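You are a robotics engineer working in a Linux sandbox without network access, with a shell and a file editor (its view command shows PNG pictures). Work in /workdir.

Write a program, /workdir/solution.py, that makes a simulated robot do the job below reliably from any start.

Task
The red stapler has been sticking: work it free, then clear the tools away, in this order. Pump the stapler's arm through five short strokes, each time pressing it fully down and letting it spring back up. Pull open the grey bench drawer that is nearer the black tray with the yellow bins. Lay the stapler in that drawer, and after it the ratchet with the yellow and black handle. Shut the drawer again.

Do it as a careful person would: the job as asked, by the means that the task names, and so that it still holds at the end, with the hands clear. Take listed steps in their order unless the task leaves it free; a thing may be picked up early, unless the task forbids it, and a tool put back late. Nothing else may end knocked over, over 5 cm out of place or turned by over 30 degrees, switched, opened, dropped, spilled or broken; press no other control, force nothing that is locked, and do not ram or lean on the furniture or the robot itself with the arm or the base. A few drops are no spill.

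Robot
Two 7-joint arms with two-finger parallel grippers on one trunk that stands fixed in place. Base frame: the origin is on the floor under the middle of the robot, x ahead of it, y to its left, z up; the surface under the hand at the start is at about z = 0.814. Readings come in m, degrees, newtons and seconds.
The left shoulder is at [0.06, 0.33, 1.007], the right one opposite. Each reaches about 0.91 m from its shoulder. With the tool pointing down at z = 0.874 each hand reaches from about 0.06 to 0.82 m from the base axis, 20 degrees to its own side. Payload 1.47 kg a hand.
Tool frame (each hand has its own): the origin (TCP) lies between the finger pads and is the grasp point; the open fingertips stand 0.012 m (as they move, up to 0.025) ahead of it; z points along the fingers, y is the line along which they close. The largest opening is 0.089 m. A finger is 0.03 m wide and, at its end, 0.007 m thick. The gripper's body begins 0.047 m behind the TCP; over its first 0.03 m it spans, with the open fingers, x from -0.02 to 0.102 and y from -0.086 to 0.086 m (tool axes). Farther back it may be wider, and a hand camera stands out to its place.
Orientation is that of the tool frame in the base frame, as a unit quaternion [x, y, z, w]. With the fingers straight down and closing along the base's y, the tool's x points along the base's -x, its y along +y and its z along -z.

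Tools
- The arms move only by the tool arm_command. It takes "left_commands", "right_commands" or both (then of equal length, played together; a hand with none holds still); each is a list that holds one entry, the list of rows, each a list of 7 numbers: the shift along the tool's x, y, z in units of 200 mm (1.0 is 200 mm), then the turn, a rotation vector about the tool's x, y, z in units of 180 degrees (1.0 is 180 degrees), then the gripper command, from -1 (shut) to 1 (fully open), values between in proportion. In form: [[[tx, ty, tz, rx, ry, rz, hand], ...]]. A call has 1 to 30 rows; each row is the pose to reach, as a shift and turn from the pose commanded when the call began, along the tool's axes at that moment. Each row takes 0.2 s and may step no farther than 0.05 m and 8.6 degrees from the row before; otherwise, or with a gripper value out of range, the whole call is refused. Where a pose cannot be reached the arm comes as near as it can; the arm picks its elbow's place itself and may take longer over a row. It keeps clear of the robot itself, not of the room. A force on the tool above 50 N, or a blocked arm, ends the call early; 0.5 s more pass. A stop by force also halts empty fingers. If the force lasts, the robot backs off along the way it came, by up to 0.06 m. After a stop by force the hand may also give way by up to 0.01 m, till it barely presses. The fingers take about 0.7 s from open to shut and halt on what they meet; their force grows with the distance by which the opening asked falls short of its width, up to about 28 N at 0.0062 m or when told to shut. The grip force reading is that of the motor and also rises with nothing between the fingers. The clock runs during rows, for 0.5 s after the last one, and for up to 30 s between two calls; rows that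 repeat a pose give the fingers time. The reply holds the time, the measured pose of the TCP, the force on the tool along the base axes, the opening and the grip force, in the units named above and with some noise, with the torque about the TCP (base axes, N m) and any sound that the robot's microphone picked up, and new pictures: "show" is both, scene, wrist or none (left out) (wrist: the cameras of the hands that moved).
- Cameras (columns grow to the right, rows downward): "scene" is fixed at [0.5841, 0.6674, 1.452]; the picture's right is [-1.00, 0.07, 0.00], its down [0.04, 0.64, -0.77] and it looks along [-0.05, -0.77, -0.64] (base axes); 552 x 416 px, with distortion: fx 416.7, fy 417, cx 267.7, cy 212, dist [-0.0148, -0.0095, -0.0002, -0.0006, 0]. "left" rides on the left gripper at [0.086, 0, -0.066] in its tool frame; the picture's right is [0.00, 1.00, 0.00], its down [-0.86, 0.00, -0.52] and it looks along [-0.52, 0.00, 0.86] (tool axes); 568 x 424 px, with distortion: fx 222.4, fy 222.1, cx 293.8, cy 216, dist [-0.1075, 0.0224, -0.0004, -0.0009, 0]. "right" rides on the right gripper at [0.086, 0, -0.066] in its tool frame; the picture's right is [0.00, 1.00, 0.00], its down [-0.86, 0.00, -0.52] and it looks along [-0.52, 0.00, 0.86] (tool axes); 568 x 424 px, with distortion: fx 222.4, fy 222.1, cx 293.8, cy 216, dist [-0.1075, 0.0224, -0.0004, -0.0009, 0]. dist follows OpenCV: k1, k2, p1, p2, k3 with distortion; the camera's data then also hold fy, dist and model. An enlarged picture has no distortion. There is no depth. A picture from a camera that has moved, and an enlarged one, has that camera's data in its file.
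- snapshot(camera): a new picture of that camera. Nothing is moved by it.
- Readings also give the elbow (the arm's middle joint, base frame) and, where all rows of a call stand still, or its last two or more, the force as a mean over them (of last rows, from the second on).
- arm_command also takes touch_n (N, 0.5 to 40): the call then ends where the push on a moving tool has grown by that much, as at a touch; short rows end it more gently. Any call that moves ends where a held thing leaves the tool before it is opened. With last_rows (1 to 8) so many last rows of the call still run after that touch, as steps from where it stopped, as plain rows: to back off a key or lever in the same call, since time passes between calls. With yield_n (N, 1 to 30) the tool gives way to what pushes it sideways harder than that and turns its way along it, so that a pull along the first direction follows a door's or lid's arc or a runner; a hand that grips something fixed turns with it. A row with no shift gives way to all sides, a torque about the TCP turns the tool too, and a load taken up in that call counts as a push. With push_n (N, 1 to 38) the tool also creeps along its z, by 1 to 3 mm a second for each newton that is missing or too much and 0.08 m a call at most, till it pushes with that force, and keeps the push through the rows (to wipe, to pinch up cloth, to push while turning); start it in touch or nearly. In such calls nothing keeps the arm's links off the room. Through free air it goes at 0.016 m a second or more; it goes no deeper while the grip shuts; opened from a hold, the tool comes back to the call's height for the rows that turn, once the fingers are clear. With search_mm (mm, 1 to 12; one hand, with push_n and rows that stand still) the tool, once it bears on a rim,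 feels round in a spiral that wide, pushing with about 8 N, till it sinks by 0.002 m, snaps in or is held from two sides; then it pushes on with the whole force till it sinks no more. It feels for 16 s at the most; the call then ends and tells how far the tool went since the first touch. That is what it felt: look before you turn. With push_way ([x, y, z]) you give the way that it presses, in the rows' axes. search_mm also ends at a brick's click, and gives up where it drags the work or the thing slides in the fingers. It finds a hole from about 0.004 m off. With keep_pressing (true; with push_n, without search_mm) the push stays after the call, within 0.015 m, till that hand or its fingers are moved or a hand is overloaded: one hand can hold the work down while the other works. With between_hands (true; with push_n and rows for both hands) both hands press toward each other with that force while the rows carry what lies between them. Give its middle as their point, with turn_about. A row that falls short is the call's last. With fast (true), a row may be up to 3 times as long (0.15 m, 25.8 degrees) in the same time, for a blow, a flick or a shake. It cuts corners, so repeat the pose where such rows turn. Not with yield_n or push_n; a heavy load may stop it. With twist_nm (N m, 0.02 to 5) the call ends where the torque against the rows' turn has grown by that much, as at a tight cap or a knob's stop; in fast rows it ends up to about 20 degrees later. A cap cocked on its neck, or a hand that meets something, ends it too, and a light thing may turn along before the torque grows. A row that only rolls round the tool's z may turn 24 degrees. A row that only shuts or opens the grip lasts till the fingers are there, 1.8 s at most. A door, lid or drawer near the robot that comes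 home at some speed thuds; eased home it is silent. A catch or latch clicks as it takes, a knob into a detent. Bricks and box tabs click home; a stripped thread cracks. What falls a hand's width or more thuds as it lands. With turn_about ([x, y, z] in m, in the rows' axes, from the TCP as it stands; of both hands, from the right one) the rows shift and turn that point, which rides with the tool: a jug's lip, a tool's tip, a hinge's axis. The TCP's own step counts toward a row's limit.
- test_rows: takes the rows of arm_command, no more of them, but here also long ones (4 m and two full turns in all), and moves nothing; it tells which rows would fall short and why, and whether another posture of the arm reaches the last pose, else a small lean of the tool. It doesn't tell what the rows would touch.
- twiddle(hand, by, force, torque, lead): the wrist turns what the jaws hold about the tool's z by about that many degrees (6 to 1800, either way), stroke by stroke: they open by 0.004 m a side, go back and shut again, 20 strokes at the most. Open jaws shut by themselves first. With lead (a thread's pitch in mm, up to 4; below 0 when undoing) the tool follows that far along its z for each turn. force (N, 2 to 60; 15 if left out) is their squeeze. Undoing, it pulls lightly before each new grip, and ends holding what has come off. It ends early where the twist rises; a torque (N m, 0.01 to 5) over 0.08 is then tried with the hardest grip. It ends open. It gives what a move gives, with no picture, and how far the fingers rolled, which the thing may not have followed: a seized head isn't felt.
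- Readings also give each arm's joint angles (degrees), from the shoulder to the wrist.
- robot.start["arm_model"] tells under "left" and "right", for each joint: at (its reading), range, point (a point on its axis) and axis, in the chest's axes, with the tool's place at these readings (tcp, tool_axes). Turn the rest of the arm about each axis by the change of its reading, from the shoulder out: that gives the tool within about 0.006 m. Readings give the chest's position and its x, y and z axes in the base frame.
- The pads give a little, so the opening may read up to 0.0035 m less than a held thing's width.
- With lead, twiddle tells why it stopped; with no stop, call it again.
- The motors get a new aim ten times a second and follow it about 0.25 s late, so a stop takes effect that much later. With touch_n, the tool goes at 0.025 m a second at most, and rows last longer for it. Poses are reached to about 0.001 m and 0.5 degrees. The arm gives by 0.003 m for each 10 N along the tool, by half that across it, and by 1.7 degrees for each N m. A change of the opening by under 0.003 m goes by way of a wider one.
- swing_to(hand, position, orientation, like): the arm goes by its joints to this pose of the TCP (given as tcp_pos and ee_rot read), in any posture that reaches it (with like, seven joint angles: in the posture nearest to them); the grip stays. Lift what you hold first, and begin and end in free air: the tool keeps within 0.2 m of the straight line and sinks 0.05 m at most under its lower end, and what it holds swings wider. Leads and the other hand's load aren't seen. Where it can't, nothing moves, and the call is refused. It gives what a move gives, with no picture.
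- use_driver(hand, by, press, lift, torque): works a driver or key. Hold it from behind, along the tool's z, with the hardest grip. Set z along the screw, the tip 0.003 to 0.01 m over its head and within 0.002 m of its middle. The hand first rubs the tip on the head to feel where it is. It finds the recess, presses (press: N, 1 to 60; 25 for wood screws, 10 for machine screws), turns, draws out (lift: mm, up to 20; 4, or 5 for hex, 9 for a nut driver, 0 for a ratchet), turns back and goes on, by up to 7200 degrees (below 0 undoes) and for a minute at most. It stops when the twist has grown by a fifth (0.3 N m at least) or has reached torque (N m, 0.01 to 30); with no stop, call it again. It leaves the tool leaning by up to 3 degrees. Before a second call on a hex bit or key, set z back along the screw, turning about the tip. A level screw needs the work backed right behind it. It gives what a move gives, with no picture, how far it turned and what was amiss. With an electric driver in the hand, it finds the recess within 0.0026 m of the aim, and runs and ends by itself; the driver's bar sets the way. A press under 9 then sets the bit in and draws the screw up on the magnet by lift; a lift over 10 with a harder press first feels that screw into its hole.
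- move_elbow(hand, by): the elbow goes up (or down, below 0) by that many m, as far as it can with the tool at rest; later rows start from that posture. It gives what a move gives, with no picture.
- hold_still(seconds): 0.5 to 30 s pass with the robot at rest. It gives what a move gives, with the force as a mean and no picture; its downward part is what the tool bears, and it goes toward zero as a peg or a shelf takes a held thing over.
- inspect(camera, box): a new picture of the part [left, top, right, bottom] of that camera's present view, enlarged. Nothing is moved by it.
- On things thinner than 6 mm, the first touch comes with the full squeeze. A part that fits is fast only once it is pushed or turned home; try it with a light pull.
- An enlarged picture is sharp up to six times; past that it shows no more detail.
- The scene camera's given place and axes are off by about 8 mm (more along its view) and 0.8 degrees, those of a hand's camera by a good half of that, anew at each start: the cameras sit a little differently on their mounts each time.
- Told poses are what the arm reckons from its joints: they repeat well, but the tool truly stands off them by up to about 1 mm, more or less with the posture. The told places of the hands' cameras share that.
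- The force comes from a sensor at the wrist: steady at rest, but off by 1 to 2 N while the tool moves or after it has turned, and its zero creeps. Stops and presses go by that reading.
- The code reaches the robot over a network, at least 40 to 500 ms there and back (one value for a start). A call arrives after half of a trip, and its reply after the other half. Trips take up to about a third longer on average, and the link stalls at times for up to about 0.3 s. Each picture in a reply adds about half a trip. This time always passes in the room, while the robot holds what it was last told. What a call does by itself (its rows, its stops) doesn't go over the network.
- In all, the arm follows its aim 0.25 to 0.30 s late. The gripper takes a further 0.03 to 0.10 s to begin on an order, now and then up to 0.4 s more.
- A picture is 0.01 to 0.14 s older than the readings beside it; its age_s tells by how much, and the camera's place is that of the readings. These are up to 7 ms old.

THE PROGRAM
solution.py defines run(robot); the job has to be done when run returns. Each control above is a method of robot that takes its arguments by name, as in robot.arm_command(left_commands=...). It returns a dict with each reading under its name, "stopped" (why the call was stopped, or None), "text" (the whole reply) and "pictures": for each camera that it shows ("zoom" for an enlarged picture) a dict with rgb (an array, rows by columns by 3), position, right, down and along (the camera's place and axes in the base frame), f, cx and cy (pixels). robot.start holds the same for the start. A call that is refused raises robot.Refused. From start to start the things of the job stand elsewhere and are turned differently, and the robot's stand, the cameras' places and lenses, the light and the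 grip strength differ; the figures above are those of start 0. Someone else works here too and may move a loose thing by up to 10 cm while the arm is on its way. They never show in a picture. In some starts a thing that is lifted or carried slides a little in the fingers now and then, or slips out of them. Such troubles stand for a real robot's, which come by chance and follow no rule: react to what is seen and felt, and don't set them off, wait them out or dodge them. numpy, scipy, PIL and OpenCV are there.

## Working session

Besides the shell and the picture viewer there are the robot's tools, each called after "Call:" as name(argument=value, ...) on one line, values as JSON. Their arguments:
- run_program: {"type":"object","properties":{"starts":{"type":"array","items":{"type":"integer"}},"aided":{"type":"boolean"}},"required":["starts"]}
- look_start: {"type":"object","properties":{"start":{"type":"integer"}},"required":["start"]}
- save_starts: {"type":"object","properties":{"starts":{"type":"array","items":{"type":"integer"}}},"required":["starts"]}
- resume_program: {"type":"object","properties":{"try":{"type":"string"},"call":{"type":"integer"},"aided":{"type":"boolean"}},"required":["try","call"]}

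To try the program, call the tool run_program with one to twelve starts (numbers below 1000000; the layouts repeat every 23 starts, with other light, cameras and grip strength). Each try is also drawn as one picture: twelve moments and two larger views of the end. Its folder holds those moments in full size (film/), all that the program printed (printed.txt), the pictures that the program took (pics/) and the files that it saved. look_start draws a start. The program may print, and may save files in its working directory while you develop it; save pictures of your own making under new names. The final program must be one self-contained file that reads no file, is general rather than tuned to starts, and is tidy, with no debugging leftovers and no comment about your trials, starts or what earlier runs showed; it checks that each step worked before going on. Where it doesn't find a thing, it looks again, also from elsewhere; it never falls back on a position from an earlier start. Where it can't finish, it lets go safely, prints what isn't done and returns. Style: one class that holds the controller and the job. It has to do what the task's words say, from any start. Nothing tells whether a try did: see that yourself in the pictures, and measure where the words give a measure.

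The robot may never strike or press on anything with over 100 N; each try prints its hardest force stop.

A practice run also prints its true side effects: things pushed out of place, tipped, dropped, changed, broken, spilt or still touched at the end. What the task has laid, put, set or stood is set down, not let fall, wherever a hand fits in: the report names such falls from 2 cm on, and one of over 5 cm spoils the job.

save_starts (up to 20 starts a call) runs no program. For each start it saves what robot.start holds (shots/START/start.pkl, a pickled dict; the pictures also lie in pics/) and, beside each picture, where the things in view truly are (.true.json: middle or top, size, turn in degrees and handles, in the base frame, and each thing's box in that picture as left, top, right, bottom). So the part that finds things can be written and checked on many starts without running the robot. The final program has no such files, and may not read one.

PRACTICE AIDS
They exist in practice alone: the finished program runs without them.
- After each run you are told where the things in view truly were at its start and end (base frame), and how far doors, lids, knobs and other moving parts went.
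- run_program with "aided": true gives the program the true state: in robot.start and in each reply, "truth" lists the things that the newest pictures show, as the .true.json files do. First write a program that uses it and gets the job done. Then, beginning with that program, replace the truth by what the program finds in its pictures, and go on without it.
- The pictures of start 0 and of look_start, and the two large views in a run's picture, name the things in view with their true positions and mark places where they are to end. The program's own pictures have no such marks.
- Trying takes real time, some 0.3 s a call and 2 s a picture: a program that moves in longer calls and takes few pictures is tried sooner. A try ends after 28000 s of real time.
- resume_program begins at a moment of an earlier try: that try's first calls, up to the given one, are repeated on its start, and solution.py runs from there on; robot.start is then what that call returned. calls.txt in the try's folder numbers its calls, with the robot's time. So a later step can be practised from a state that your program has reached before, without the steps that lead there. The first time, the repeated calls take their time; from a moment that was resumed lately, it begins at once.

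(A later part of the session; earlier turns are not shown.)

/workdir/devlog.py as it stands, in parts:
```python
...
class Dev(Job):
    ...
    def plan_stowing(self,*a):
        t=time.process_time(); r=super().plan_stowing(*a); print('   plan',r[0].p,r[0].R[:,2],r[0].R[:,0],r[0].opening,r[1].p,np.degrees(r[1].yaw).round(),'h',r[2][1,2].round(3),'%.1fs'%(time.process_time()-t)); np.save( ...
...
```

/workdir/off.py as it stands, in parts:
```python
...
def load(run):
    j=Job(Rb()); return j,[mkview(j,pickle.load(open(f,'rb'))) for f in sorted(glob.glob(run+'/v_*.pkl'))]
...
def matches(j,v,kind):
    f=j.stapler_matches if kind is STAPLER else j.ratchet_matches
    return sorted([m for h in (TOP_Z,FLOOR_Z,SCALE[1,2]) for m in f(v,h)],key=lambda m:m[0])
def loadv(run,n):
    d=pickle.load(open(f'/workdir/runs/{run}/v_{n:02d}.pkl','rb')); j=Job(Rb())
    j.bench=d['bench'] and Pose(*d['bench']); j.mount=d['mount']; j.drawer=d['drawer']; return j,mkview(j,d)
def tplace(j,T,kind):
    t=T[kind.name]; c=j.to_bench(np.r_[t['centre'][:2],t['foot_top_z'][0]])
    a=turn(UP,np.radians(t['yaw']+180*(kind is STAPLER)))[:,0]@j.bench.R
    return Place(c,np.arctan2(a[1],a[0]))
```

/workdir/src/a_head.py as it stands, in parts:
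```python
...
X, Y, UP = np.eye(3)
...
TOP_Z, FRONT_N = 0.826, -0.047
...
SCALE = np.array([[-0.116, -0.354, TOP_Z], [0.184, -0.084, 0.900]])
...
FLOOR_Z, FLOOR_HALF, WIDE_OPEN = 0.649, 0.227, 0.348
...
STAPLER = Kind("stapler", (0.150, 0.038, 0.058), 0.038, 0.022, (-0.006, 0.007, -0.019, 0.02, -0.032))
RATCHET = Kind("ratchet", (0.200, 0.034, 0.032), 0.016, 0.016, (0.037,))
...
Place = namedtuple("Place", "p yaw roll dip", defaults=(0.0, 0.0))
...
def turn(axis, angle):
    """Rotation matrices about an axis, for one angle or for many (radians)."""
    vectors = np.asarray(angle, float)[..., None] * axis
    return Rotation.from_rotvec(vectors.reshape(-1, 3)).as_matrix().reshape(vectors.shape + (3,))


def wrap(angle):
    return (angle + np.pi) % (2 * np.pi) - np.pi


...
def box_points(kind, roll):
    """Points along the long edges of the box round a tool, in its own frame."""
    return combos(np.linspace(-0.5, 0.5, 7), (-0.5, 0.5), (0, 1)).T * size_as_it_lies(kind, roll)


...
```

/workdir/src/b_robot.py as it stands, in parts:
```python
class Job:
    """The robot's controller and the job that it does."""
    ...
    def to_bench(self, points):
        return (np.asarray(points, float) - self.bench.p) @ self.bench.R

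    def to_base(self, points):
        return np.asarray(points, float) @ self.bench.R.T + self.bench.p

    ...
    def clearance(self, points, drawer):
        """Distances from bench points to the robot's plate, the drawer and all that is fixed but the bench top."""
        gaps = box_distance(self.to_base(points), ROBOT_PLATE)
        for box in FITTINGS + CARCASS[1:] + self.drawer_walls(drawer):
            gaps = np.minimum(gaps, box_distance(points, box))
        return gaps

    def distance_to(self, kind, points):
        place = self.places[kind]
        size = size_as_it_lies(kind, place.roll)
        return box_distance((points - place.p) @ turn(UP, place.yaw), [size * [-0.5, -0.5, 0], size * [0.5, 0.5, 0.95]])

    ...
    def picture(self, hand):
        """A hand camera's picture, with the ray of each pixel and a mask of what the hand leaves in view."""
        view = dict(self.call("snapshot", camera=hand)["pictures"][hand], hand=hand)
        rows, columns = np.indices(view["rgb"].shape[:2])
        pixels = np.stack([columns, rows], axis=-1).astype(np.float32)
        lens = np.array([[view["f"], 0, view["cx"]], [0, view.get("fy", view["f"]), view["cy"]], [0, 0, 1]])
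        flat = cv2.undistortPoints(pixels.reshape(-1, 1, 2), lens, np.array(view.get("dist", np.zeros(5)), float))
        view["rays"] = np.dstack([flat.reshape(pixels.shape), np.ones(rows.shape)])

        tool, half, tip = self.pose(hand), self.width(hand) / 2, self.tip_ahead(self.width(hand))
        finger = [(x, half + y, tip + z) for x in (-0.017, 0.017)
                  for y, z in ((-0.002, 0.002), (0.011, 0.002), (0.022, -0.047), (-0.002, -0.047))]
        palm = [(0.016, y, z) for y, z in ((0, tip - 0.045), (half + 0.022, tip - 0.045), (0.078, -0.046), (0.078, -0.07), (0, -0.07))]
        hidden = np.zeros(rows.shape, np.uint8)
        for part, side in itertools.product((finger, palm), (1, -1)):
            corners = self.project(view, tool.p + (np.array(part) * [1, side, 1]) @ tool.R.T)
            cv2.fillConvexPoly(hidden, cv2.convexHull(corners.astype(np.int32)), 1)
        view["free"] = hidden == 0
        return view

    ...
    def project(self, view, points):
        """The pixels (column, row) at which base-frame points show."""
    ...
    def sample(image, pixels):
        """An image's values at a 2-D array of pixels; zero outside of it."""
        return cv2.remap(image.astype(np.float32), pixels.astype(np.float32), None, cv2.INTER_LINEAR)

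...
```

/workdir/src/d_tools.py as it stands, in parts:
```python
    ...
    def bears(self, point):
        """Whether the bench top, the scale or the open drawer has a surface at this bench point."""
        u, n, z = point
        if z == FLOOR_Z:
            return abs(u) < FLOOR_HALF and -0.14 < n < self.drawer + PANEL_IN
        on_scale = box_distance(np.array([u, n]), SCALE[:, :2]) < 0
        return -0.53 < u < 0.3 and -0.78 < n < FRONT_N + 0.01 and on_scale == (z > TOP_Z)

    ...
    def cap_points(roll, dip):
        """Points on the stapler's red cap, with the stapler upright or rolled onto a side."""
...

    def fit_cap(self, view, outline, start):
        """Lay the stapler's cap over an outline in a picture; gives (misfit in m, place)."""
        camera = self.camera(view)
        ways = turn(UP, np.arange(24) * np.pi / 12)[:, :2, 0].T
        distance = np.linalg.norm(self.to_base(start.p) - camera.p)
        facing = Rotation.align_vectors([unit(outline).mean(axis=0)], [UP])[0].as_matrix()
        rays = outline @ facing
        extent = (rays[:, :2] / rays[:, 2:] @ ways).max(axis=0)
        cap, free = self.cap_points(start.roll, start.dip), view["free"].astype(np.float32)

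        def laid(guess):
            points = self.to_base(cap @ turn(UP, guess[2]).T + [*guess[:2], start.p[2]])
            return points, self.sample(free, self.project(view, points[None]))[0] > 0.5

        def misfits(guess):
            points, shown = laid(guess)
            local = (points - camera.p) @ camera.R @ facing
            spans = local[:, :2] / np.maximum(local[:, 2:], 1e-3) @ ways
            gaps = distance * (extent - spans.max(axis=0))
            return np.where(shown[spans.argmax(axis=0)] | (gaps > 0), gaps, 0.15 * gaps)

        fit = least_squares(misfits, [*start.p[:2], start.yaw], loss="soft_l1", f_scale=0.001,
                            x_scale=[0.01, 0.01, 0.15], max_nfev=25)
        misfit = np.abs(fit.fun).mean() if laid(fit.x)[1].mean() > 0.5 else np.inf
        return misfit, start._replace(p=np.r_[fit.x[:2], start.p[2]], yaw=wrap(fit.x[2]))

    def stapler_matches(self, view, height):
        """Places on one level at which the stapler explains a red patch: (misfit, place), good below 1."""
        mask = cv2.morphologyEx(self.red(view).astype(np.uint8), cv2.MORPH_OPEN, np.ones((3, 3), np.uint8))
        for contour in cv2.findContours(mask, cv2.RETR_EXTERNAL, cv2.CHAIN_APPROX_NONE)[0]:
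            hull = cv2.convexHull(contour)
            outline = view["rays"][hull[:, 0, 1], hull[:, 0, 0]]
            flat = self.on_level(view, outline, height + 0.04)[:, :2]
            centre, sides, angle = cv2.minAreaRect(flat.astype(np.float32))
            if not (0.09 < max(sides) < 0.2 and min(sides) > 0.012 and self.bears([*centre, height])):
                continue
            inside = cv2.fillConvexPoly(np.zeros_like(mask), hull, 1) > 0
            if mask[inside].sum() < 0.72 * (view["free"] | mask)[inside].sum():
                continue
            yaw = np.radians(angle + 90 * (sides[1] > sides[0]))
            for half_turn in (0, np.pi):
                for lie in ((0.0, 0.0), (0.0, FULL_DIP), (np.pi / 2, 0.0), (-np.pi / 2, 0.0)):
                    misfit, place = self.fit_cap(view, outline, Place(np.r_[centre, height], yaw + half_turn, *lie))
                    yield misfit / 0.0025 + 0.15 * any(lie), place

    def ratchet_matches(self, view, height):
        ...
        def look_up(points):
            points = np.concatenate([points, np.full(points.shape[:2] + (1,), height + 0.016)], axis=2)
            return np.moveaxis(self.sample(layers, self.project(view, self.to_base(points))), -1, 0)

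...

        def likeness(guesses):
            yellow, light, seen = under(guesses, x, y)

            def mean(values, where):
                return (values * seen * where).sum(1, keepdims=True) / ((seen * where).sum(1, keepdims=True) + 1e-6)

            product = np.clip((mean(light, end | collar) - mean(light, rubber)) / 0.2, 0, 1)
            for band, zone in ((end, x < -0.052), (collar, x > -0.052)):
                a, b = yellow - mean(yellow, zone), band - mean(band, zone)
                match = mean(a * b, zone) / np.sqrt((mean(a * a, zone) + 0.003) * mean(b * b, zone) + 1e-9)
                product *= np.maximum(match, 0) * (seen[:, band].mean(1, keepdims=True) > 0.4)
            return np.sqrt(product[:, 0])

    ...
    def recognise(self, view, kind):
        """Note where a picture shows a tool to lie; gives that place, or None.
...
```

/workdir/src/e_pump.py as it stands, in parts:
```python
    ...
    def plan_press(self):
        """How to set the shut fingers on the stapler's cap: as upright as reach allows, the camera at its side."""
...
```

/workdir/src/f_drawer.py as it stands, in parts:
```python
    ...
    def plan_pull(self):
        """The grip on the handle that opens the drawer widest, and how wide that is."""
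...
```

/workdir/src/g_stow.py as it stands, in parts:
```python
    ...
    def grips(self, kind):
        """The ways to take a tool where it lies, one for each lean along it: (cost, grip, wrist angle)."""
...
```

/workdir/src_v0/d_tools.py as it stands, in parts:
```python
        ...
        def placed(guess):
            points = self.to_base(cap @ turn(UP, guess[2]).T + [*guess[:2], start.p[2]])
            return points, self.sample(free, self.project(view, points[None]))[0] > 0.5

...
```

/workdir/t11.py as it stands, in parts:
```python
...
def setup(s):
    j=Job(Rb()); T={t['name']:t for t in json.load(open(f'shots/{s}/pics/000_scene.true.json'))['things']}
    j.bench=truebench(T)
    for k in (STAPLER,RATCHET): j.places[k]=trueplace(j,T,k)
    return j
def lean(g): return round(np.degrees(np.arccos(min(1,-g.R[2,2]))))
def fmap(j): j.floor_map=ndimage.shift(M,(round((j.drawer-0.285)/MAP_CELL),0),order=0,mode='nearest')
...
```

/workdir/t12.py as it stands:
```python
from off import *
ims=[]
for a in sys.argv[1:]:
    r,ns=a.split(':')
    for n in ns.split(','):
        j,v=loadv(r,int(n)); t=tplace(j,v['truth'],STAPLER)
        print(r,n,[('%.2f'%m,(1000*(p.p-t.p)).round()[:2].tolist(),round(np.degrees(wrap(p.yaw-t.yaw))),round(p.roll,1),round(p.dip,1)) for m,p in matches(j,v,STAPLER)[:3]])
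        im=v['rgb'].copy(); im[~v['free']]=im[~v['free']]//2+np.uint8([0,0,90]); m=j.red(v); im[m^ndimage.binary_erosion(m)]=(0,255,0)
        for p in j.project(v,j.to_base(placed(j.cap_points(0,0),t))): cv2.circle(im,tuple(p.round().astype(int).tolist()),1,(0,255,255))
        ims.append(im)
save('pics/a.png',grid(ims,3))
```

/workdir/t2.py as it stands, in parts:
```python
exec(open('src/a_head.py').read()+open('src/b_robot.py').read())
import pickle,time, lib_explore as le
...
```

View /workdir/pics/a.png

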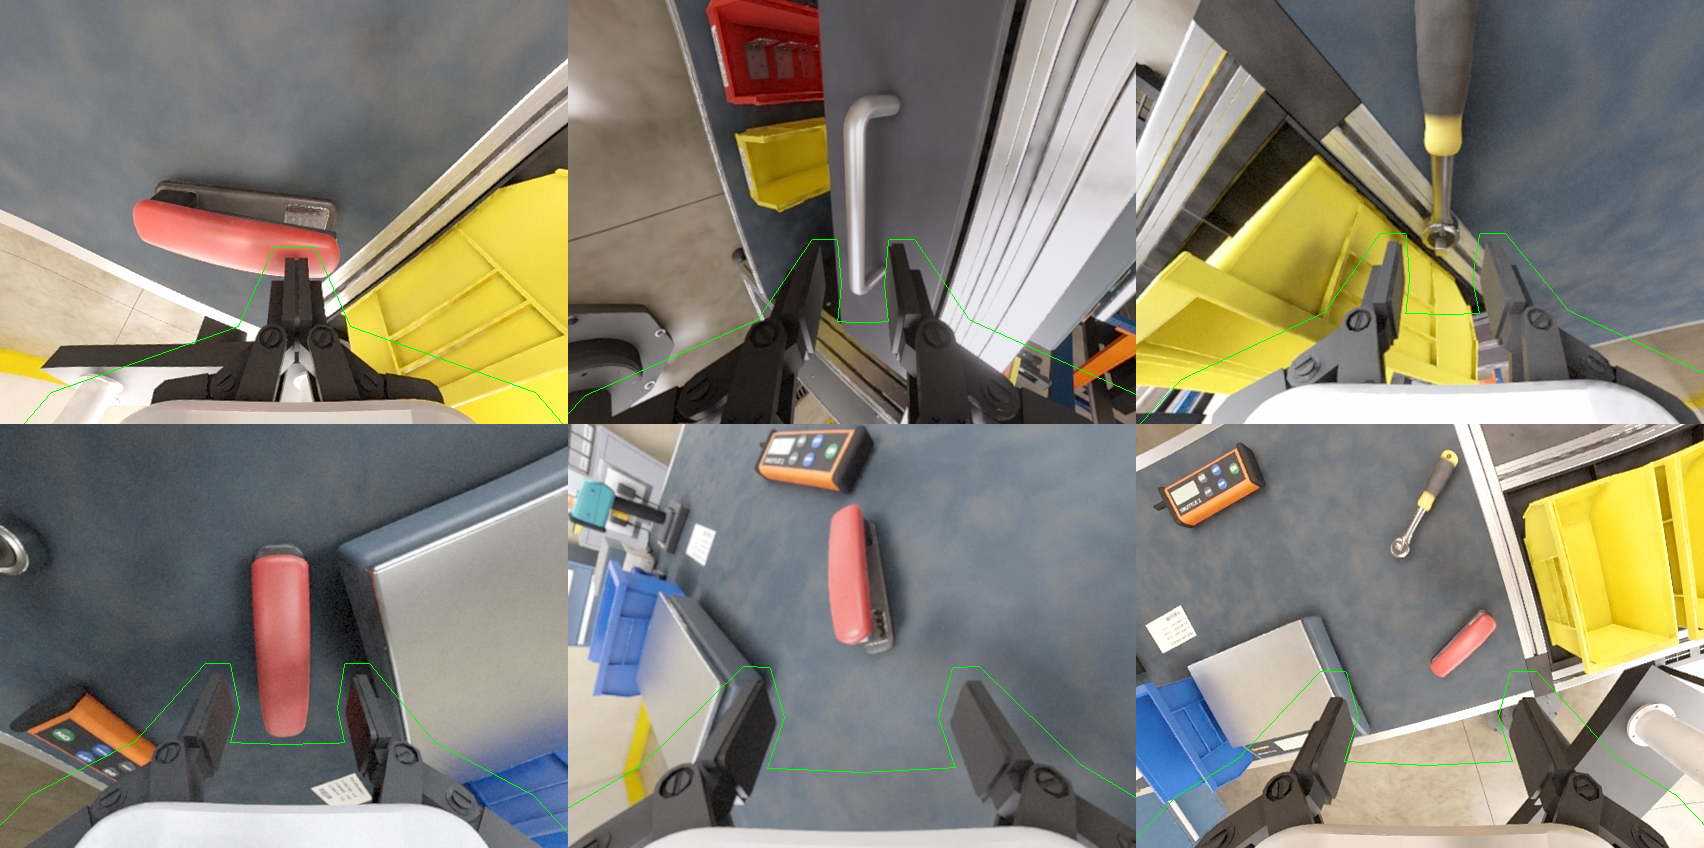

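```bash
cd /workdir && python3 - <<'E'
s=open('src/b_robot.py').read()
s=s.replace('''        palm = [(0.016, y, z) for y, z in ((0, tip - 0.045), (half + 0.022, tip - 0.045), (0.078, -0.046), (0.078, -0.07), (0, -0.07))]
''','''        palm = [(0.016, y, z) for y, z in ((half, tip - 0.045), (half + 0.022, tip - 0.045), (0.078, -0.046),
                                           (0.078, -0.07), (0, -0.07), (0, -0.04))]
''')
open('src/b_robot.py','w').write(s)
E
python3 t12.py 008_start20:5,7,2 008_start21:5,7,2
```

```text
008_start20 5 [('0.14', [0.0, 1.0], 1, 0.0, 0.0), ('1.67', [5.0, 0.0], -170, 0.0, np.float64(0.2)), ('1.76', [5.0, -4.0], 12, 0.0, np.float64(0.2))]
008_start20 7 [('inf', [2.0, 3.0], 178, 0.0, 0.0), ('inf', [0.0, 4.0], -180, 0.0, np.float64(0.2)), ('inf', [-9.0, 7.0], -172, 1.6, 0.0)]
008_start20 2 []
008_start21 5 [('0.74', [0.0, -1.0], -1, 0.0, 0.0), ('1.07', [-3.0, 0.0], 174, 0.0, np.float64(0.2)), ('1.14', [-4.0, -2.0], -6, 0.0, np.float64(0.2))]
008_start21 7 [('0.75', [-0.0, -1.0], -1, 0.0, 0.0), ('1.04', [-3.0, 0.0], 174, 0.0, np.float64(0.2)), ('1.06', [-4.0, -2.0], -6, 0.0, np.float64(0.2))]
008_start21 2 []
```

View /workdir/pics/a.png

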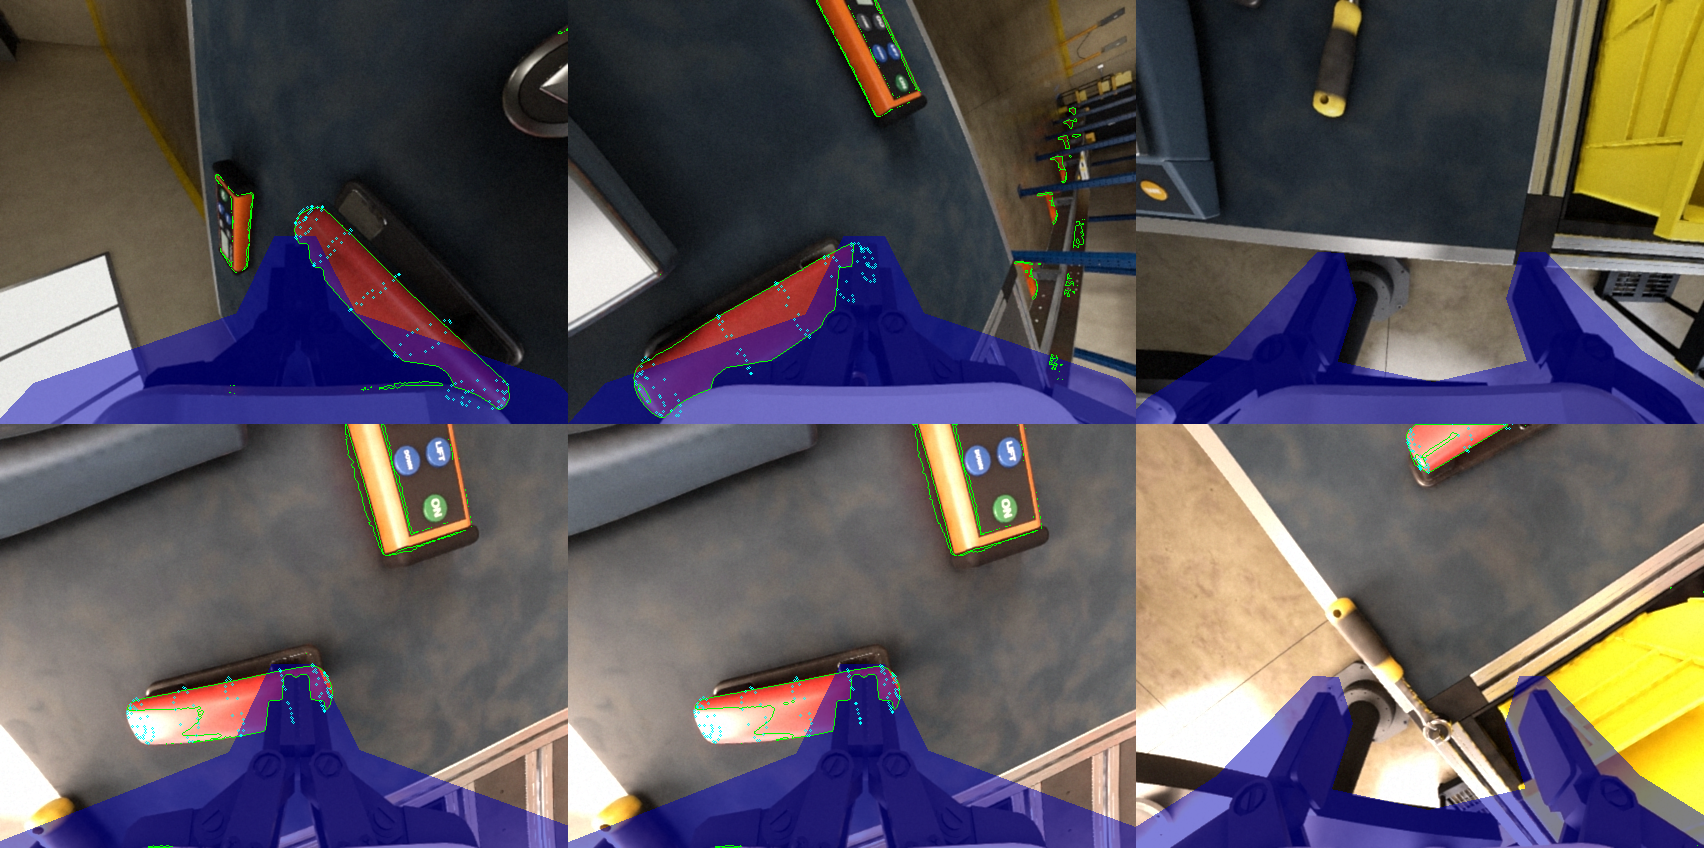

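```bash
cd /workdir && python3 - <<'E'
s=open('src/d_tools.py').read()
s=s.replace('''    def fit_cap(self, view, outline, start):
        """Lay the stapler's cap over an outline in a picture; gives (misfit in m, place)."""''','''    def fit_cap(self, view, known, outline, start):
        """Lay the stapler's cap over an outline, trusting only the known pixels; gives (misfit in m, place)."""''')
s=s.replace('''        cap, free = self.cap_points(start.roll, start.dip), view["free"].astype(np.float32)
''','''        cap = self.cap_points(start.roll, start.dip)
''')
s=s.replace("self.sample(free, self.project(view, points[None]))[0] > 0.5","self.sample(known, self.project(view, points[None]))[0] > 0.5")
s=s.replace("laid(fit.x)[1].mean() > 0.5","laid(fit.x)[1].mean() > 0.45")
s=s.replace('''        for contour in cv2.findContours(mask''','''        glare = (view["rgb"][..., 0] > 190) & (view["rgb"][..., 0] >= view["rgb"][..., 1]) & (view["rgb"][..., 2] > 140)
        known = (view["free"] & ~glare | mask).astype(np.float32)
        for contour in cv2.findContours(mask''')
s=s.replace('''0.72 * (view["free"] | mask)[inside].sum()''','''0.72 * known[inside].sum()''')
s=s.replace('''misfit, place = self.fit_cap(view, outline, Place(np.r_[centre, height], yaw + half_turn, *lie))''','''start = Place(np.r_[centre, height], yaw + half_turn, *lie)
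                    misfit, place = self.fit_cap(view, known, outline, start)''')
s=s.replace('''            for band, zone in ((end, x < -0.052), (collar, x > -0.052)):
''','''            for band, zone, unseen in ((end, x < -0.052, 0.7 * as_before(guesses)), (collar, x > -0.052, 0.0)):
''')
s=s.replace('''                product *= np.maximum(match, 0) * (seen[:, band].mean(1, keepdims=True) > 0.4)
''','''                product *= np.where(seen[:, band].mean(1, keepdims=True) > 0.4, np.maximum(match, 0), unseen)
''')
s=s.replace('''        def likeness(guesses):
''','''        def as_before(guesses):
            last = self.places.get(RATCHET)
            return last is not None and ((np.linalg.norm(guesses[:, None, :2] - last.p[:2], axis=-1) < 0.03)
                                         & (np.abs(wrap(guesses[:, 2:] - last.yaw)) < 0.3))

        def likeness(guesses):
''')
s=s.replace("height + 0.016)], axis=2)","height + RH)], axis=2)")
open('src/d_tools.py','w').write(s)
s=open('src/b_robot.py').read()
s=s.replace("cv2.remap(image.astype(np.float32), pixels","cv2.remap(np.asarray(image, np.float32), pixels")
open('src/b_robot.py','w').write(s)
E
cat > t16.py <<'E'
# recognition over all saved views: t16.py kind [pattern] [RH]
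import off
from off import *
kind={'s':STAPLER,'r':RATCHET}[sys.argv[1]]
off.RH=float(sys.argv[3]) if len(sys.argv)>3 else 0.016
E=[];miss=0
for f in sorted(glob.glob(f'runs/{sys.argv[2]}*/v_*.pkl')):
    d=pickle.load(open(f,'rb'))
    if not d.get('bench') or 'mount' not in d or d['pic']['hand']!='right' or kind.name not in d['truth']: continue
    r,n=f.split('/')[1],int(f.split('_')[-1][:-4])
    if n<4: continue
    j,v=loadv(r,n); t=tplace(j,v['truth'],kind)
    px=j.project(v,j.to_base(placed(box_points(kind,0),t))[None]); vis=j.sample(v['free'],px).mean()
    level=min(abs(t.p[2]-h) for h in (TOP_Z,FLOOR_Z,SCALE[1,2]))
    if level>0.02: continue
    if t.p[2]<0.8: j.lifted.add(kind)
    hover='line_up' in v['tag']
    if hover: j.places[kind]=t; j.trust[kind]=0.3
    p=j.recognise(v,kind)
    if p is None:
        if vis>0.6: print('MISS',r,n,v['tag'][-2:],'vis %.2f'%vis,t.p,[round(m[0],2) for m in matches(j,v,kind)[:2]])
        continue
    e=np.r_[1000*((p.p-t.p)@turn(UP,t.yaw))[:2],np.degrees(wrap(p.yaw-t.yaw))]
    if np.abs(e).max()>6 or p.roll or p.dip: print('ERR',r,n,v['tag'][-2:],'vis %.2f'%vis,e.round(1),p.roll,p.dip,t.p[2].round(3),v['truth'][kind.name]['tilt'])
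    else: E.append(np.r_[e,hover])
E=np.array(E)
for h in (0,1): print(h,(E[:,3]==h).sum(),E[E[:,3]==h].mean(0)[:3],E[E[:,3]==h].std(0)[:3])
E
(python3 t16.py s 00 > /tmp/s.txt &  python3 t16.py r 00 0.016 >/tmp/r1.txt; wait; python3 t16.py r 00 0.023 > /tmp/r2.txt); cat /tmp/s.txt /tmp/r1.txt /tmp/r2.txt
```

```text
MISS 008_start10 18 ['look_closely', 'look_at'] vis 1.00 [0.0396 0.0222 0.648 ] [np.float64(2.13), np.float64(3.14)]
MISS 008_start10 20 ['look_closely', 'look_at'] vis 1.00 [0.0396 0.0222 0.648 ] [np.float64(1.92), np.float64(2.91)]
MISS 008_start10 22 ['look_closely', 'look_at'] vis 1.00 [0.0396 0.0222 0.648 ] [np.float64(1.99), np.float64(2.99)]
MISS 008_start10 24 ['look_closely', 'look_at'] vis 1.00 [0.0396 0.0222 0.648 ] [np.float64(1.96), np.float64(2.94)]
MISS 008_start10 26 ['look_closely', 'look_at'] vis 1.00 [0.0396 0.0222 0.648 ] [np.float64(2.06), np.float64(3.06)]
MISS 008_start10 28 ['look_closely', 'look_at'] vis 1.00 [0.0396 0.0222 0.648 ] [np.float64(2.09), np.float64(3.07)]
MISS 008_start10 30 ['look_closely', 'look_at'] vis 1.00 [0.0396 0.0222 0.648 ] [np.float64(2.08), np.float64(3.08)]
MISS 008_start10 32 ['look_closely', 'look_at'] vis 1.00 [0.0396 0.0222 0.648 ] [np.float64(1.96), np.float64(2.94)]
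MISS 008_start3 18 ['look_closely', 'look_at'] vis 1.00 [-0.1162  0.0262  0.649 ] []
MISS 008_start3 21 ['look_closely', 'look_at'] vis 1.00 [-0.1162  0.0262  0.649 ] []
0 44 [-0.4768  0.2289  0.0928] [1.2997 1.4556 0.6213]
1 46 [-0.0481  0.1803  0.0409] [1.0366 1.2324 0.7646]
MISS 006_start0 4 ['look_closely', 'look_at'] vis 1.00 [-0.3234 -0.3291  0.826 ] [np.float32(1.14), np.float32(1.72)]
MISS 006_start0 15 ['look_closely', 'look_at'] vis 1.00 [-0.3234 -0.3291  0.826 ] [np.float32(1.07), np.float32(1.68)]
MISS 007_start0 4 ['look_closely', 'look_at'] vis 1.00 [-0.3234 -0.3292  0.826 ] [np.float32(1.17), np.float32(1.72)]
MISS 007_start0 8 ['look_closely', 'look_at'] vis 1.00 [-0.3234 -0.3292  0.826 ] [np.float32(1.14), np.float32(1.7)]
MISS 007_start0 11 ['look_closely', 'look_at'] vis 1.00 [-0.3234 -0.3292  0.826 ] [np.float32(1.12), np.float32(1.7)]
MISS 007_start0 16 ['test', 'tryg'] vis 0.90 [-0.3269 -0.3356  0.825 ] [np.float32(3.05), np.float32(3.06)]
ERR 007_start0 18 ['pick_up', 'line_up'] vis 1.00 [-6.6  0.2 -0.5] 0.0 0.0 0.826 0
ERR 007_start0 26 ['pick_up', 'line_up'] vis 1.00 [-7.5 -0.   0. ] 0.0 0.0 0.826 0
ERR 007_start0 27 ['pick_up', 'line_up'] vis 1.00 [-6.8  0.3  0. ] 0.0 0.0 0.826 0
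MISS 008_start3 16 ['pick_up', 'line_up'] vis 0.86 [-0.3732 -0.4647  0.826 ] [np.float32(1.07), np.float32(1.87)]
0 33 [-1.0486 -0.1873 -0.4938] [2.0782 1.2465 0.4977]
1 17 [-0.5268  0.4091  1.2573] [3.1426 0.8267 2.2992]
MISS 006_start0 4 ['look_closely', 'look_at'] vis 1.00 [-0.3234 -0.3291  0.826 ] [np.float32(1.03), np.float32(1.65)]
MISS 007_start0 4 ['look_closely', 'look_at'] vis 1.00 [-0.3234 -0.3292  0.826 ] [np.float32(1.03), np.float32(1.66)]
MISS 007_start0 8 ['look_closely', 'look_at'] vis 1.00 [-0.3234 -0.3292  0.826 ] [np.float32(1.08), np.float32(1.65)]
MISS 007_start0 11 ['look_closely', 'look_at'] vis 1.00 [-0.3234 -0.3292  0.826 ] [np.float32(1.06), np.float32(1.63)]
MISS 007_start0 16 ['test', 'tryg'] vis 0.90 [-0.3269 -0.3356  0.825 ] [np.float32(3.01), np.float32(3.04)]
ERR 008_start10 21 ['pick_up', 'line_up'] vis 0.86 [-0.4 -2.7 -6. ] 0.0 0.0 0.826 0
ERR 008_start10 23 ['pick_up', 'line_up'] vis 0.86 [-0.5 -2.6 -6.4] 0.0 0.0 0.826 0
ERR 008_start13 5 ['look_closely', 'look_at'] vis 1.00 [ 8.9  2.4 -0.5] 0.0 0.0 0.826 0
ERR 008_start13 16 ['look_closely', 'look_at'] vis 1.00 [ 9.9  2.5 -0. ] 0.0 0.0 0.826 0
ERR 008_start13 22 ['find', 'look_at'] vis 1.00 [2.4 7.8 0.5] 0.0 0.0 0.826 0
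ERR 008_start3 4 ['look_closely', 'look_at'] vis 1.00 [ 4.  10.1  0.5] 0.0 0.0 0.826 0
ERR 008_start3 15 ['look_closely', 'look_at'] vis 1.00 [ 4.  10.1  0.5] 0.0 0.0 0.826 0
MISS 008_start3 16 ['pick_up', 'line_up'] vis 0.86 [-0.3732 -0.4647  0.826 ] [np.float32(1.01), np.float32(1.9)]
0 29 [ 1.7546 -0.156  -0.4187] [1.1629 1.5877 0.3579]
1 18 [ 1.1815 -0.052  -1.0282] [1.7706 1.283  1.5031]
```

```bash
cd /workdir && sed -i 's/height + RH)\]/height + 0.018)]/' src/d_tools.py && python3 t12.py 008_start10:17,18 008_start3:17,18 008_start13:18,19; ls runs/008_start13
```

```text
008_start10 17 [('0.16', [-1.0, -1.0], -1, 0.0, 0.0), ('0.27', [-2.0, -3.0], 178, 0.0, 0.0), ('0.57', [-1.0, -2.0], -1, 0.0, np.float64(0.2))]
008_start10 18 [('2.13', [37.0, 35.0], 161, 0.0, 0.0), ('3.14', [59.0, 46.0], -21, 0.0, np.float64(0.2)), ('3.70', [62.0, 49.0], 160, 0.0, np.float64(0.2))]
008_start3 17 [('0.16', [-0.0, 0.0], 0, 0.0, 0.0), ('0.36', [1.0, 1.0], -179, 0.0, 0.0), ('0.73', [1.0, 0.0], -180, 0.0, np.float64(0.2))]
008_start3 18 []
008_start13 18 [('0.37', [-0.0, 1.0], 0, 0.0, 0.0), ('0.37', [-2.0, 1.0], 179, 0.0, 0.0), ('0.43', [0.0, 1.0], 0, 0.0, np.float64(0.2))]
008_start13 19 []
calls.txt
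film
film.png
floor.npy
pics
printed.txt
solution.py
v_00.pkl
v_01.pkl
v_02.pkl
v_03.pkl
v_04.pkl
v_05.pkl
v_06.pkl
v_07.pkl
v_08.pkl
v_09.pkl
v_10.pkl
v_11.pkl
v_12.pkl
v_13.pkl
v_14.pkl
v_15.pkl
v_16.pkl
v_17.pkl
v_18.pkl
v_19.pkl
v_20.pkl
v_21.pkl
v_22.pkl
v_23.pkl
v_24.pkl
v_25.pkl
v_26.pkl
v_27.pkl
```

View /workdir/pics/a.png

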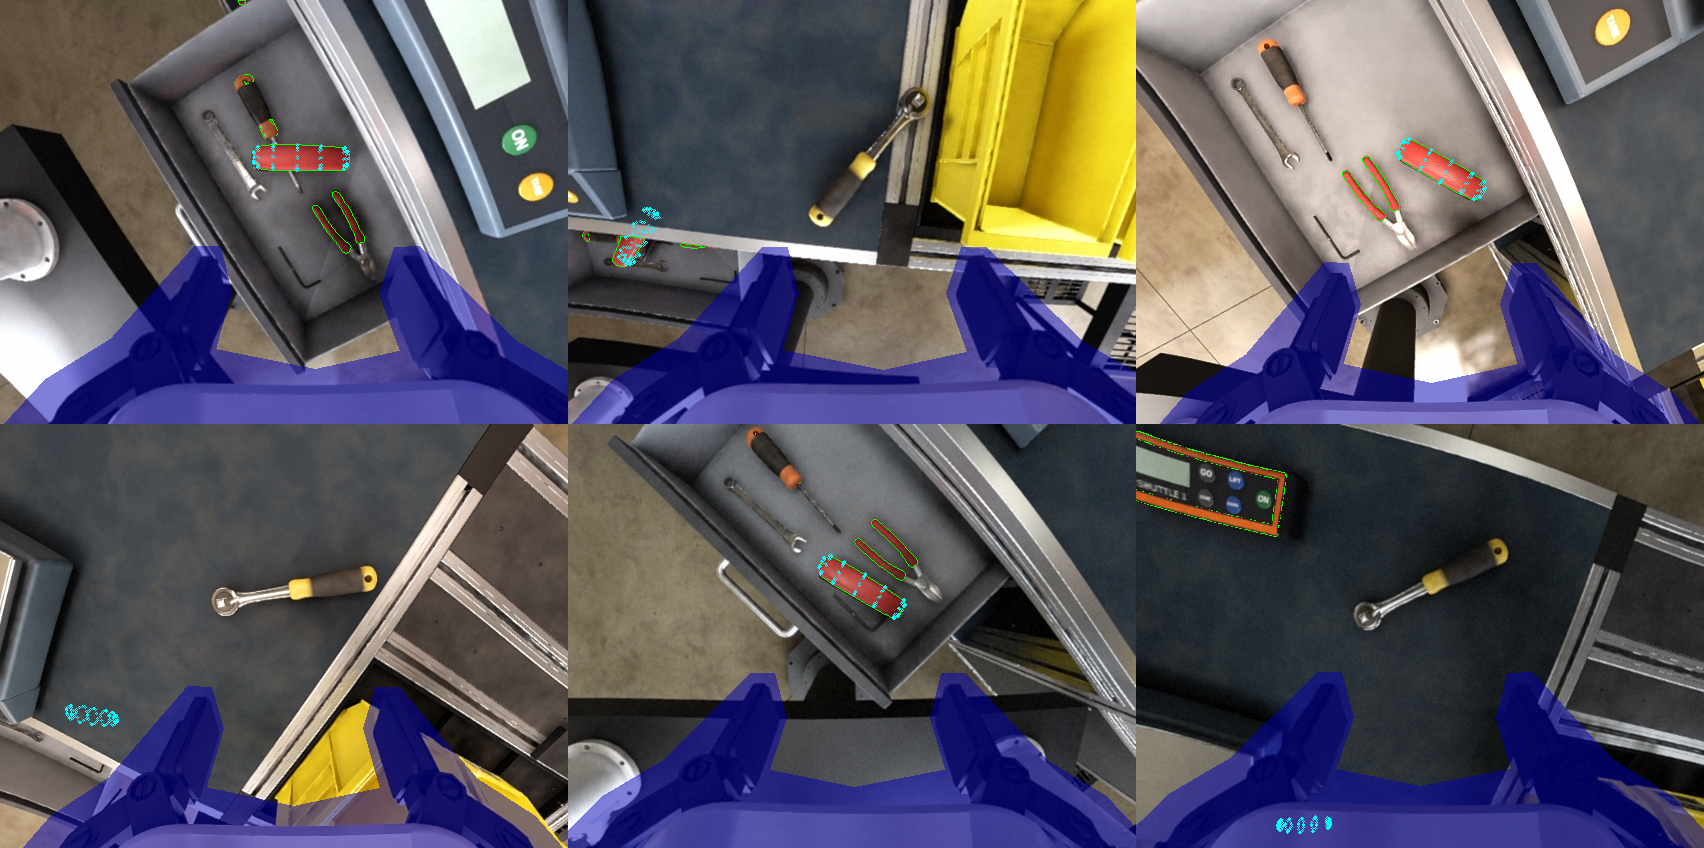

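```bash
cd /workdir && cat > t17.py <<'E'
from t11 import *
for s in range(23):
    j=setup(s); sh=j.to_bench(j.shoulder['right']); sl=j.to_bench(j.shoulder['left'])
    T={t['name']:t for t in json.load(open(f'shots/{s}/pics/000_scene.true.json'))['things']}
    o=[s,'sh',sh[:2].round(2),'L',sl[:2].round(2)]
    for k in (STAPLER,RATCHET):
        p=j.places[k]; a=p.p-sh
        o+=[k.name[:2],p.p[:2].round(2),round(np.degrees(p.yaw)),'d%.2f'%np.linalg.norm(a),'rel%d'%np.degrees(wrap(p.yaw-np.arctan2(a[1],a[0])))]
    print(*o)
print(T.keys())
E
python3 t17.py; grep -E "see|TROUBLE" runs/008_start4/printed.txt | head -14
```

```text
0 sh [-0.77  0.18] L [-0.31  0.65] st [-0.23 -0.09] -150 d0.63 rel-123 ra [-0.32 -0.33] 67 d0.70 rel115
1 sh [-0.82  0.23] L [-0.36  0.7 ] st [-0.37 -0.25] -53 d0.69 rel-6 ra [-0.34 -0.09] -7 d0.61 rel26
2 sh [-0.87  0.23] L [-0.41  0.7 ] st [-0.24 -0.13] 120 d0.75 rel149 ra [-0.44 -0.14] 102 d0.60 rel141
3 sh [-0.77  0.18] L [-0.31  0.65] st [-0.36 -0.21] -151 d0.60 rel-107 ra [-0.37 -0.47] 41 d0.78 rel99
4 sh [-0.82  0.18] L [-0.36  0.65] st [-0.25 -0.46] 130 d0.88 rel178 ra [-0.34 -0.18] 25 d0.62 rel61
5 sh [-0.77  0.23] L [-0.3  0.7] st [-0.39 -0.2 ] 14 d0.60 rel62 ra [-0.38 -0.36] 101 d0.73 rel157
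6 sh [-0.77  0.13] L [-0.31  0.6 ] st [-0.31 -0.25] -39 d0.63 rel0 ra [-0.34 -0.13] 5 d0.54 rel36
7 sh [-0.72  0.18] L [-0.26  0.65] st [-0.25 -0.32] -86 d0.71 rel-39 ra [-0.35 -0.29] 92 d0.63 rel143
8 sh [-0.87  0.13] L [-0.41  0.6 ] st [-0.29 -0.24] 123 d0.71 rel155 ra [-0.41 -0.18] 105 d0.59 rel138
9 sh [-0.82  0.13] L [-0.36  0.6 ] st [-0.33 -0.14] 71 d0.60 rel99 ra [-0.41 -0.4 ] -101 d0.69 rel-48
10 sh [-0.51  0.45] L [0.15 0.45] st [-0.29 -0.33] 131 d0.83 rel-155 ra [-0.44 -0.19] -124 d0.66 rel-40
11 sh [-0.87  0.18] L [-0.41  0.65] st [-0.21 -0.24] -71 d0.80 rel-38 ra [-0.39 -0.25] 117 d0.68 rel158
12 sh [-0.87  0.18] L [-0.41  0.65] st [-0.2  -0.26] -74 d0.83 rel-41 ra [-0.38 -0.13] -16 d0.61 rel16
13 sh [-0.47  0.13] L [-0.01  0.6 ] st [-0.06 -0.42] -23 d0.71 rel29 ra [-0.27 -0.61] 41 d0.78 rel115
14 sh [-0.87  0.18] L [-0.41  0.65] st [-0.26 -0.24] -80 d0.76 rel-45 ra [-0.45 -0.32] 101 d0.68 rel151
15 sh [-0.77  0.18] L [-0.31  0.65] st [-0.39 -0.14] -173 d0.53 rel-132 ra [-0.36 -0.31] 25 d0.67 rel75
16 sh [-0.82  0.18] L [-0.36  0.65] st [-0.35 -0.08] -18 d0.57 rel11 ra [-0.41 -0.3 ] 25 d0.66 rel73
17 sh [-0.82  0.13] L [-0.36  0.6 ] st [-0.33 -0.08] -163 d0.56 rel-139 ra [-0.36 -0.29] 12 d0.65 rel54
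18 sh [-0.82  0.13] L [-0.36  0.6 ] st [-0.18 -0.16] 83 d0.73 rel107 ra [-0.4  -0.35] 8 d0.66 rel56
19 sh [-0.77  0.13] L [-0.31  0.6 ] st [-0.23 -0.14] 33 d0.63 rel59 ra [-0.4 -0.2] -113 d0.53 rel-71
20 sh [-0.41  0.45] L [0.25 0.45] st [-0.17 -0.38] -99 d0.88 rel-25 ra [-0.27 -0.3 ] -100 d0.78 rel-20
21 sh [-0.87  0.18] L [-0.41  0.65] st [-0.28 -0.28] -97 d0.77 rel-59 ra [-0.42 -0.07] -179 d0.55 rel-150
22 sh [-0.52  0.18] L [-0.06  0.65] st [-0.27 -0.32] -124 d0.59 rel-60 ra [-0.36 -0.55] -37 d0.77 rel40
dict_keys(['stapler arm', 'right bench drawer', 'stapler', 'ratchet', 'tare key', 'parts bin', 'scale power key'])
   see 0 stapler [-0.2504 -0.4613  0.826 ] 131 roll 0.0 dip 0.00 trust 0.57 err [-0.4  0.1  0. ] 0.5
   see 0 ratchet [-0.3433 -0.1752  0.826 ] 25 roll 0.0 dip 0.00 trust 0.47 err [-1.3  0.1  0. ] 0.3
   see 1 stapler [-0.2504 -0.4615  0.826 ] 131 roll 0.0 dip 0.00 trust 0.60 err [-0.3 -0.2  0. ] 0.4
   see 1 ratchet [-0.3423 -0.1766  0.826 ] 25 roll 0.0 dip 0.00 trust 0.60 err [-0.3 -1.4  0. ] -0.5
   see 2 stapler None true (array([-0.2501, -0.4614,  0.826 ]), np.float64(2.271729477603466), 0)
   see 2 ratchet [-0.3441 -0.1752  0.826 ] 25 roll 0.0 dip 0.00 trust 0.60 err [-2.1  0.1  0. ] -0.1
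   see 3 stapler None true (array([-0.2501, -0.4614,  0.826 ]), np.float64(2.271729477603466), 0)
   see 3 ratchet [-0.3471 -0.1759  0.826 ] 25 roll 0.0 dip 0.00 trust 0.60 err [-5.1 -0.6  0. ] -0.1
   see 4 stapler [-0.249  -0.4607  0.826 ] 130 roll 0.0 dip 0.00 trust 0.60 err [1.1 0.7 0. ] 0.3
   see 5 stapler [-0.2086 -0.5059  0.826 ] 130 roll 0.0 dip 0.00 trust 0.60 err [1.  1.3 0. ] -0.9
!! TROUBLE the stapler is no longer where it was
   see 6 stapler [-0.1887 -0.5299  0.826 ] 131 roll 0.0 dip 0.00 trust 0.60 err [ 1.1 -0.2  0. ] -0.5
!! TROUBLE the stapler's arm is out of reach
   see 7 stapler [-0.1892 -0.5294  0.826 ] 131 roll 0.0 dip 0.00 trust 0.60 err [0.6 0.4 0. ] -0.5
```

```bash
cd /workdir && cat > t18.py <<'E'
# Monte Carlo of the mover: which displaced places defeat the planners
from t11 import *
def cases(layouts,ndir=6):
    for s in layouts:
        j0=setup(s); w=j0.plan_pull()[1]
        for k in (STAPLER,RATCHET):
            for a in np.arange(ndir)*2*np.pi/ndir+s*0.77:
                j=setup(s); p=j.places[k]; p=p._replace(p=np.r_[p.p[:2]+0.095*np.array([np.cos(a),np.sin(a)]),TOP_Z])
                o=RATCHET if k is STAPLER else STAPLER
                pts=placed(box_points(k,0),p)+0.005*UP
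                if not j.bears(p.p) or j.clearance(pts,0).min()<0.003 or j.distance_to(o,pts).min()<0.003: continue
                j.places[k]=p; yield s,k,round(np.degrees(a))%360,j,w
if __name__=='__main__':
  n=0
  for s,k,a,j,w in cases(range(int(sys.argv[1]),23,2)):
    out=[]; n+=1; p=j.places[k]; d=np.linalg.norm(j.to_base(p.p)-j.shoulder['right'])
    if k is STAPLER:
        try:
            g=j.plan_press()
            if lean(g)>45: out+=['presslean',lean(g)]
        except Job.Trouble as e: out+=['PRESS']
    else: del j.places[STAPLER]
    j.drawer=w; fmap(j)
    gs=j.grips(k)
    if not gs: out+=['NOGRIP']
    elif gs[0][0]>1.5:
        out+=['price %.1f'%gs[0][0],lean(gs[0][1])]
        try: j.plan_stowing(k,None)
        except Job.Trouble: out+=['NOSTOW']
    if out: print(s,k.name,a,p.p[:2].round(2),round(np.degrees(p.yaw)),'d%.2f'%d,*out,flush=True)
  print(n,'cases')
E
time (python3 t18.py 0 > /tmp/a.txt & python3 t18.py 1 > /tmp/b.txt; wait); cat /tmp/a.txt /tmp/b.txt
```

```text
4 stapler 236 [-0.3  -0.54] 130 d0.91 price 4.6 40
4 stapler 296 [-0.21 -0.55] 130 d0.97 PRESS NOGRIP
4 stapler 356 [-0.16 -0.47] 130 d0.95 presslean 50 NOGRIP
4 stapler 56 [-0.2  -0.38] 130 d0.86 price 2.1 30
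8 ratchet 233 [-0.46 -0.26] 105 d0.59 price 2.4 21
10 stapler 201 [-0.38 -0.36] 131 d0.84 price 1.8 31
10 stapler 261 [-0.3  -0.42] 131 d0.91 price 7.0 50
10 stapler 321 [-0.21 -0.39] 131 d0.90 price 5.4 41
12 stapler 289 [-0.17 -0.35] -74 d0.90 PRESS price 5.7 41
14 stapler 318 [-0.19 -0.3 ] -80 d0.85 price 2.8 32
14 stapler 18 [-0.17 -0.21] -80 d0.82 price 1.8 31
14 ratchet 258 [-0.47 -0.41] 101 d0.74 price 8.0 26
20 stapler 222 [-0.24 -0.44] -99 d0.92 PRESS NOGRIP
20 stapler 282 [-0.15 -0.47] -99 d0.97 PRESS NOGRIP
20 ratchet 222 [-0.34 -0.36] -100 d0.83 price 1.9 40
20 ratchet 282 [-0.25 -0.39] -100 d0.87 price 3.9 50
22 ratchet 251 [-0.39 -0.64] -37 d0.85 price 4.4 50
22 ratchet 311 [-0.3  -0.63] -37 d0.86 price 3.9 50
101 cases
3 ratchet 252 [-0.4  -0.56] 41 d0.84 price 8.1 26
3 ratchet 312 [-0.31 -0.54] 41 d0.87 NOGRIP
3 ratchet 12 [-0.28 -0.45] 41 d0.82 price 7.6 24
5 ratchet 161 [-0.47 -0.33] 101 d0.66 price 3.0 12
7 stapler 9 [-0.15 -0.31] -86 d0.77 price 4.4 16
7 stapler 129 [-0.31 -0.25] -86 d0.62 price 7.1 24
9 ratchet 157 [-0.5  -0.36] -101 d0.61 NOGRIP
11 stapler 305 [-0.16 -0.32] -71 d0.89 presslean 55 price 4.2 41
13 ratchet 214 [-0.35 -0.66] 41 d0.82 price 1.9 31
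13 ratchet 274 [-0.27 -0.7 ] 41 d0.87 NOGRIP
13 ratchet 334 [-0.19 -0.65] 41 d0.85 price 7.9 43
21 stapler 266 [-0.28 -0.37] -97 d0.83 price 2.6 32
21 stapler 326 [-0.2  -0.33] -97 d0.87 price 7.0 43
21 stapler 26 [-0.19 -0.24] -97 d0.82 price 2.9 32
100 cases
real	0m40.588s
user	1m13.862s
sys	0m4.549s
```

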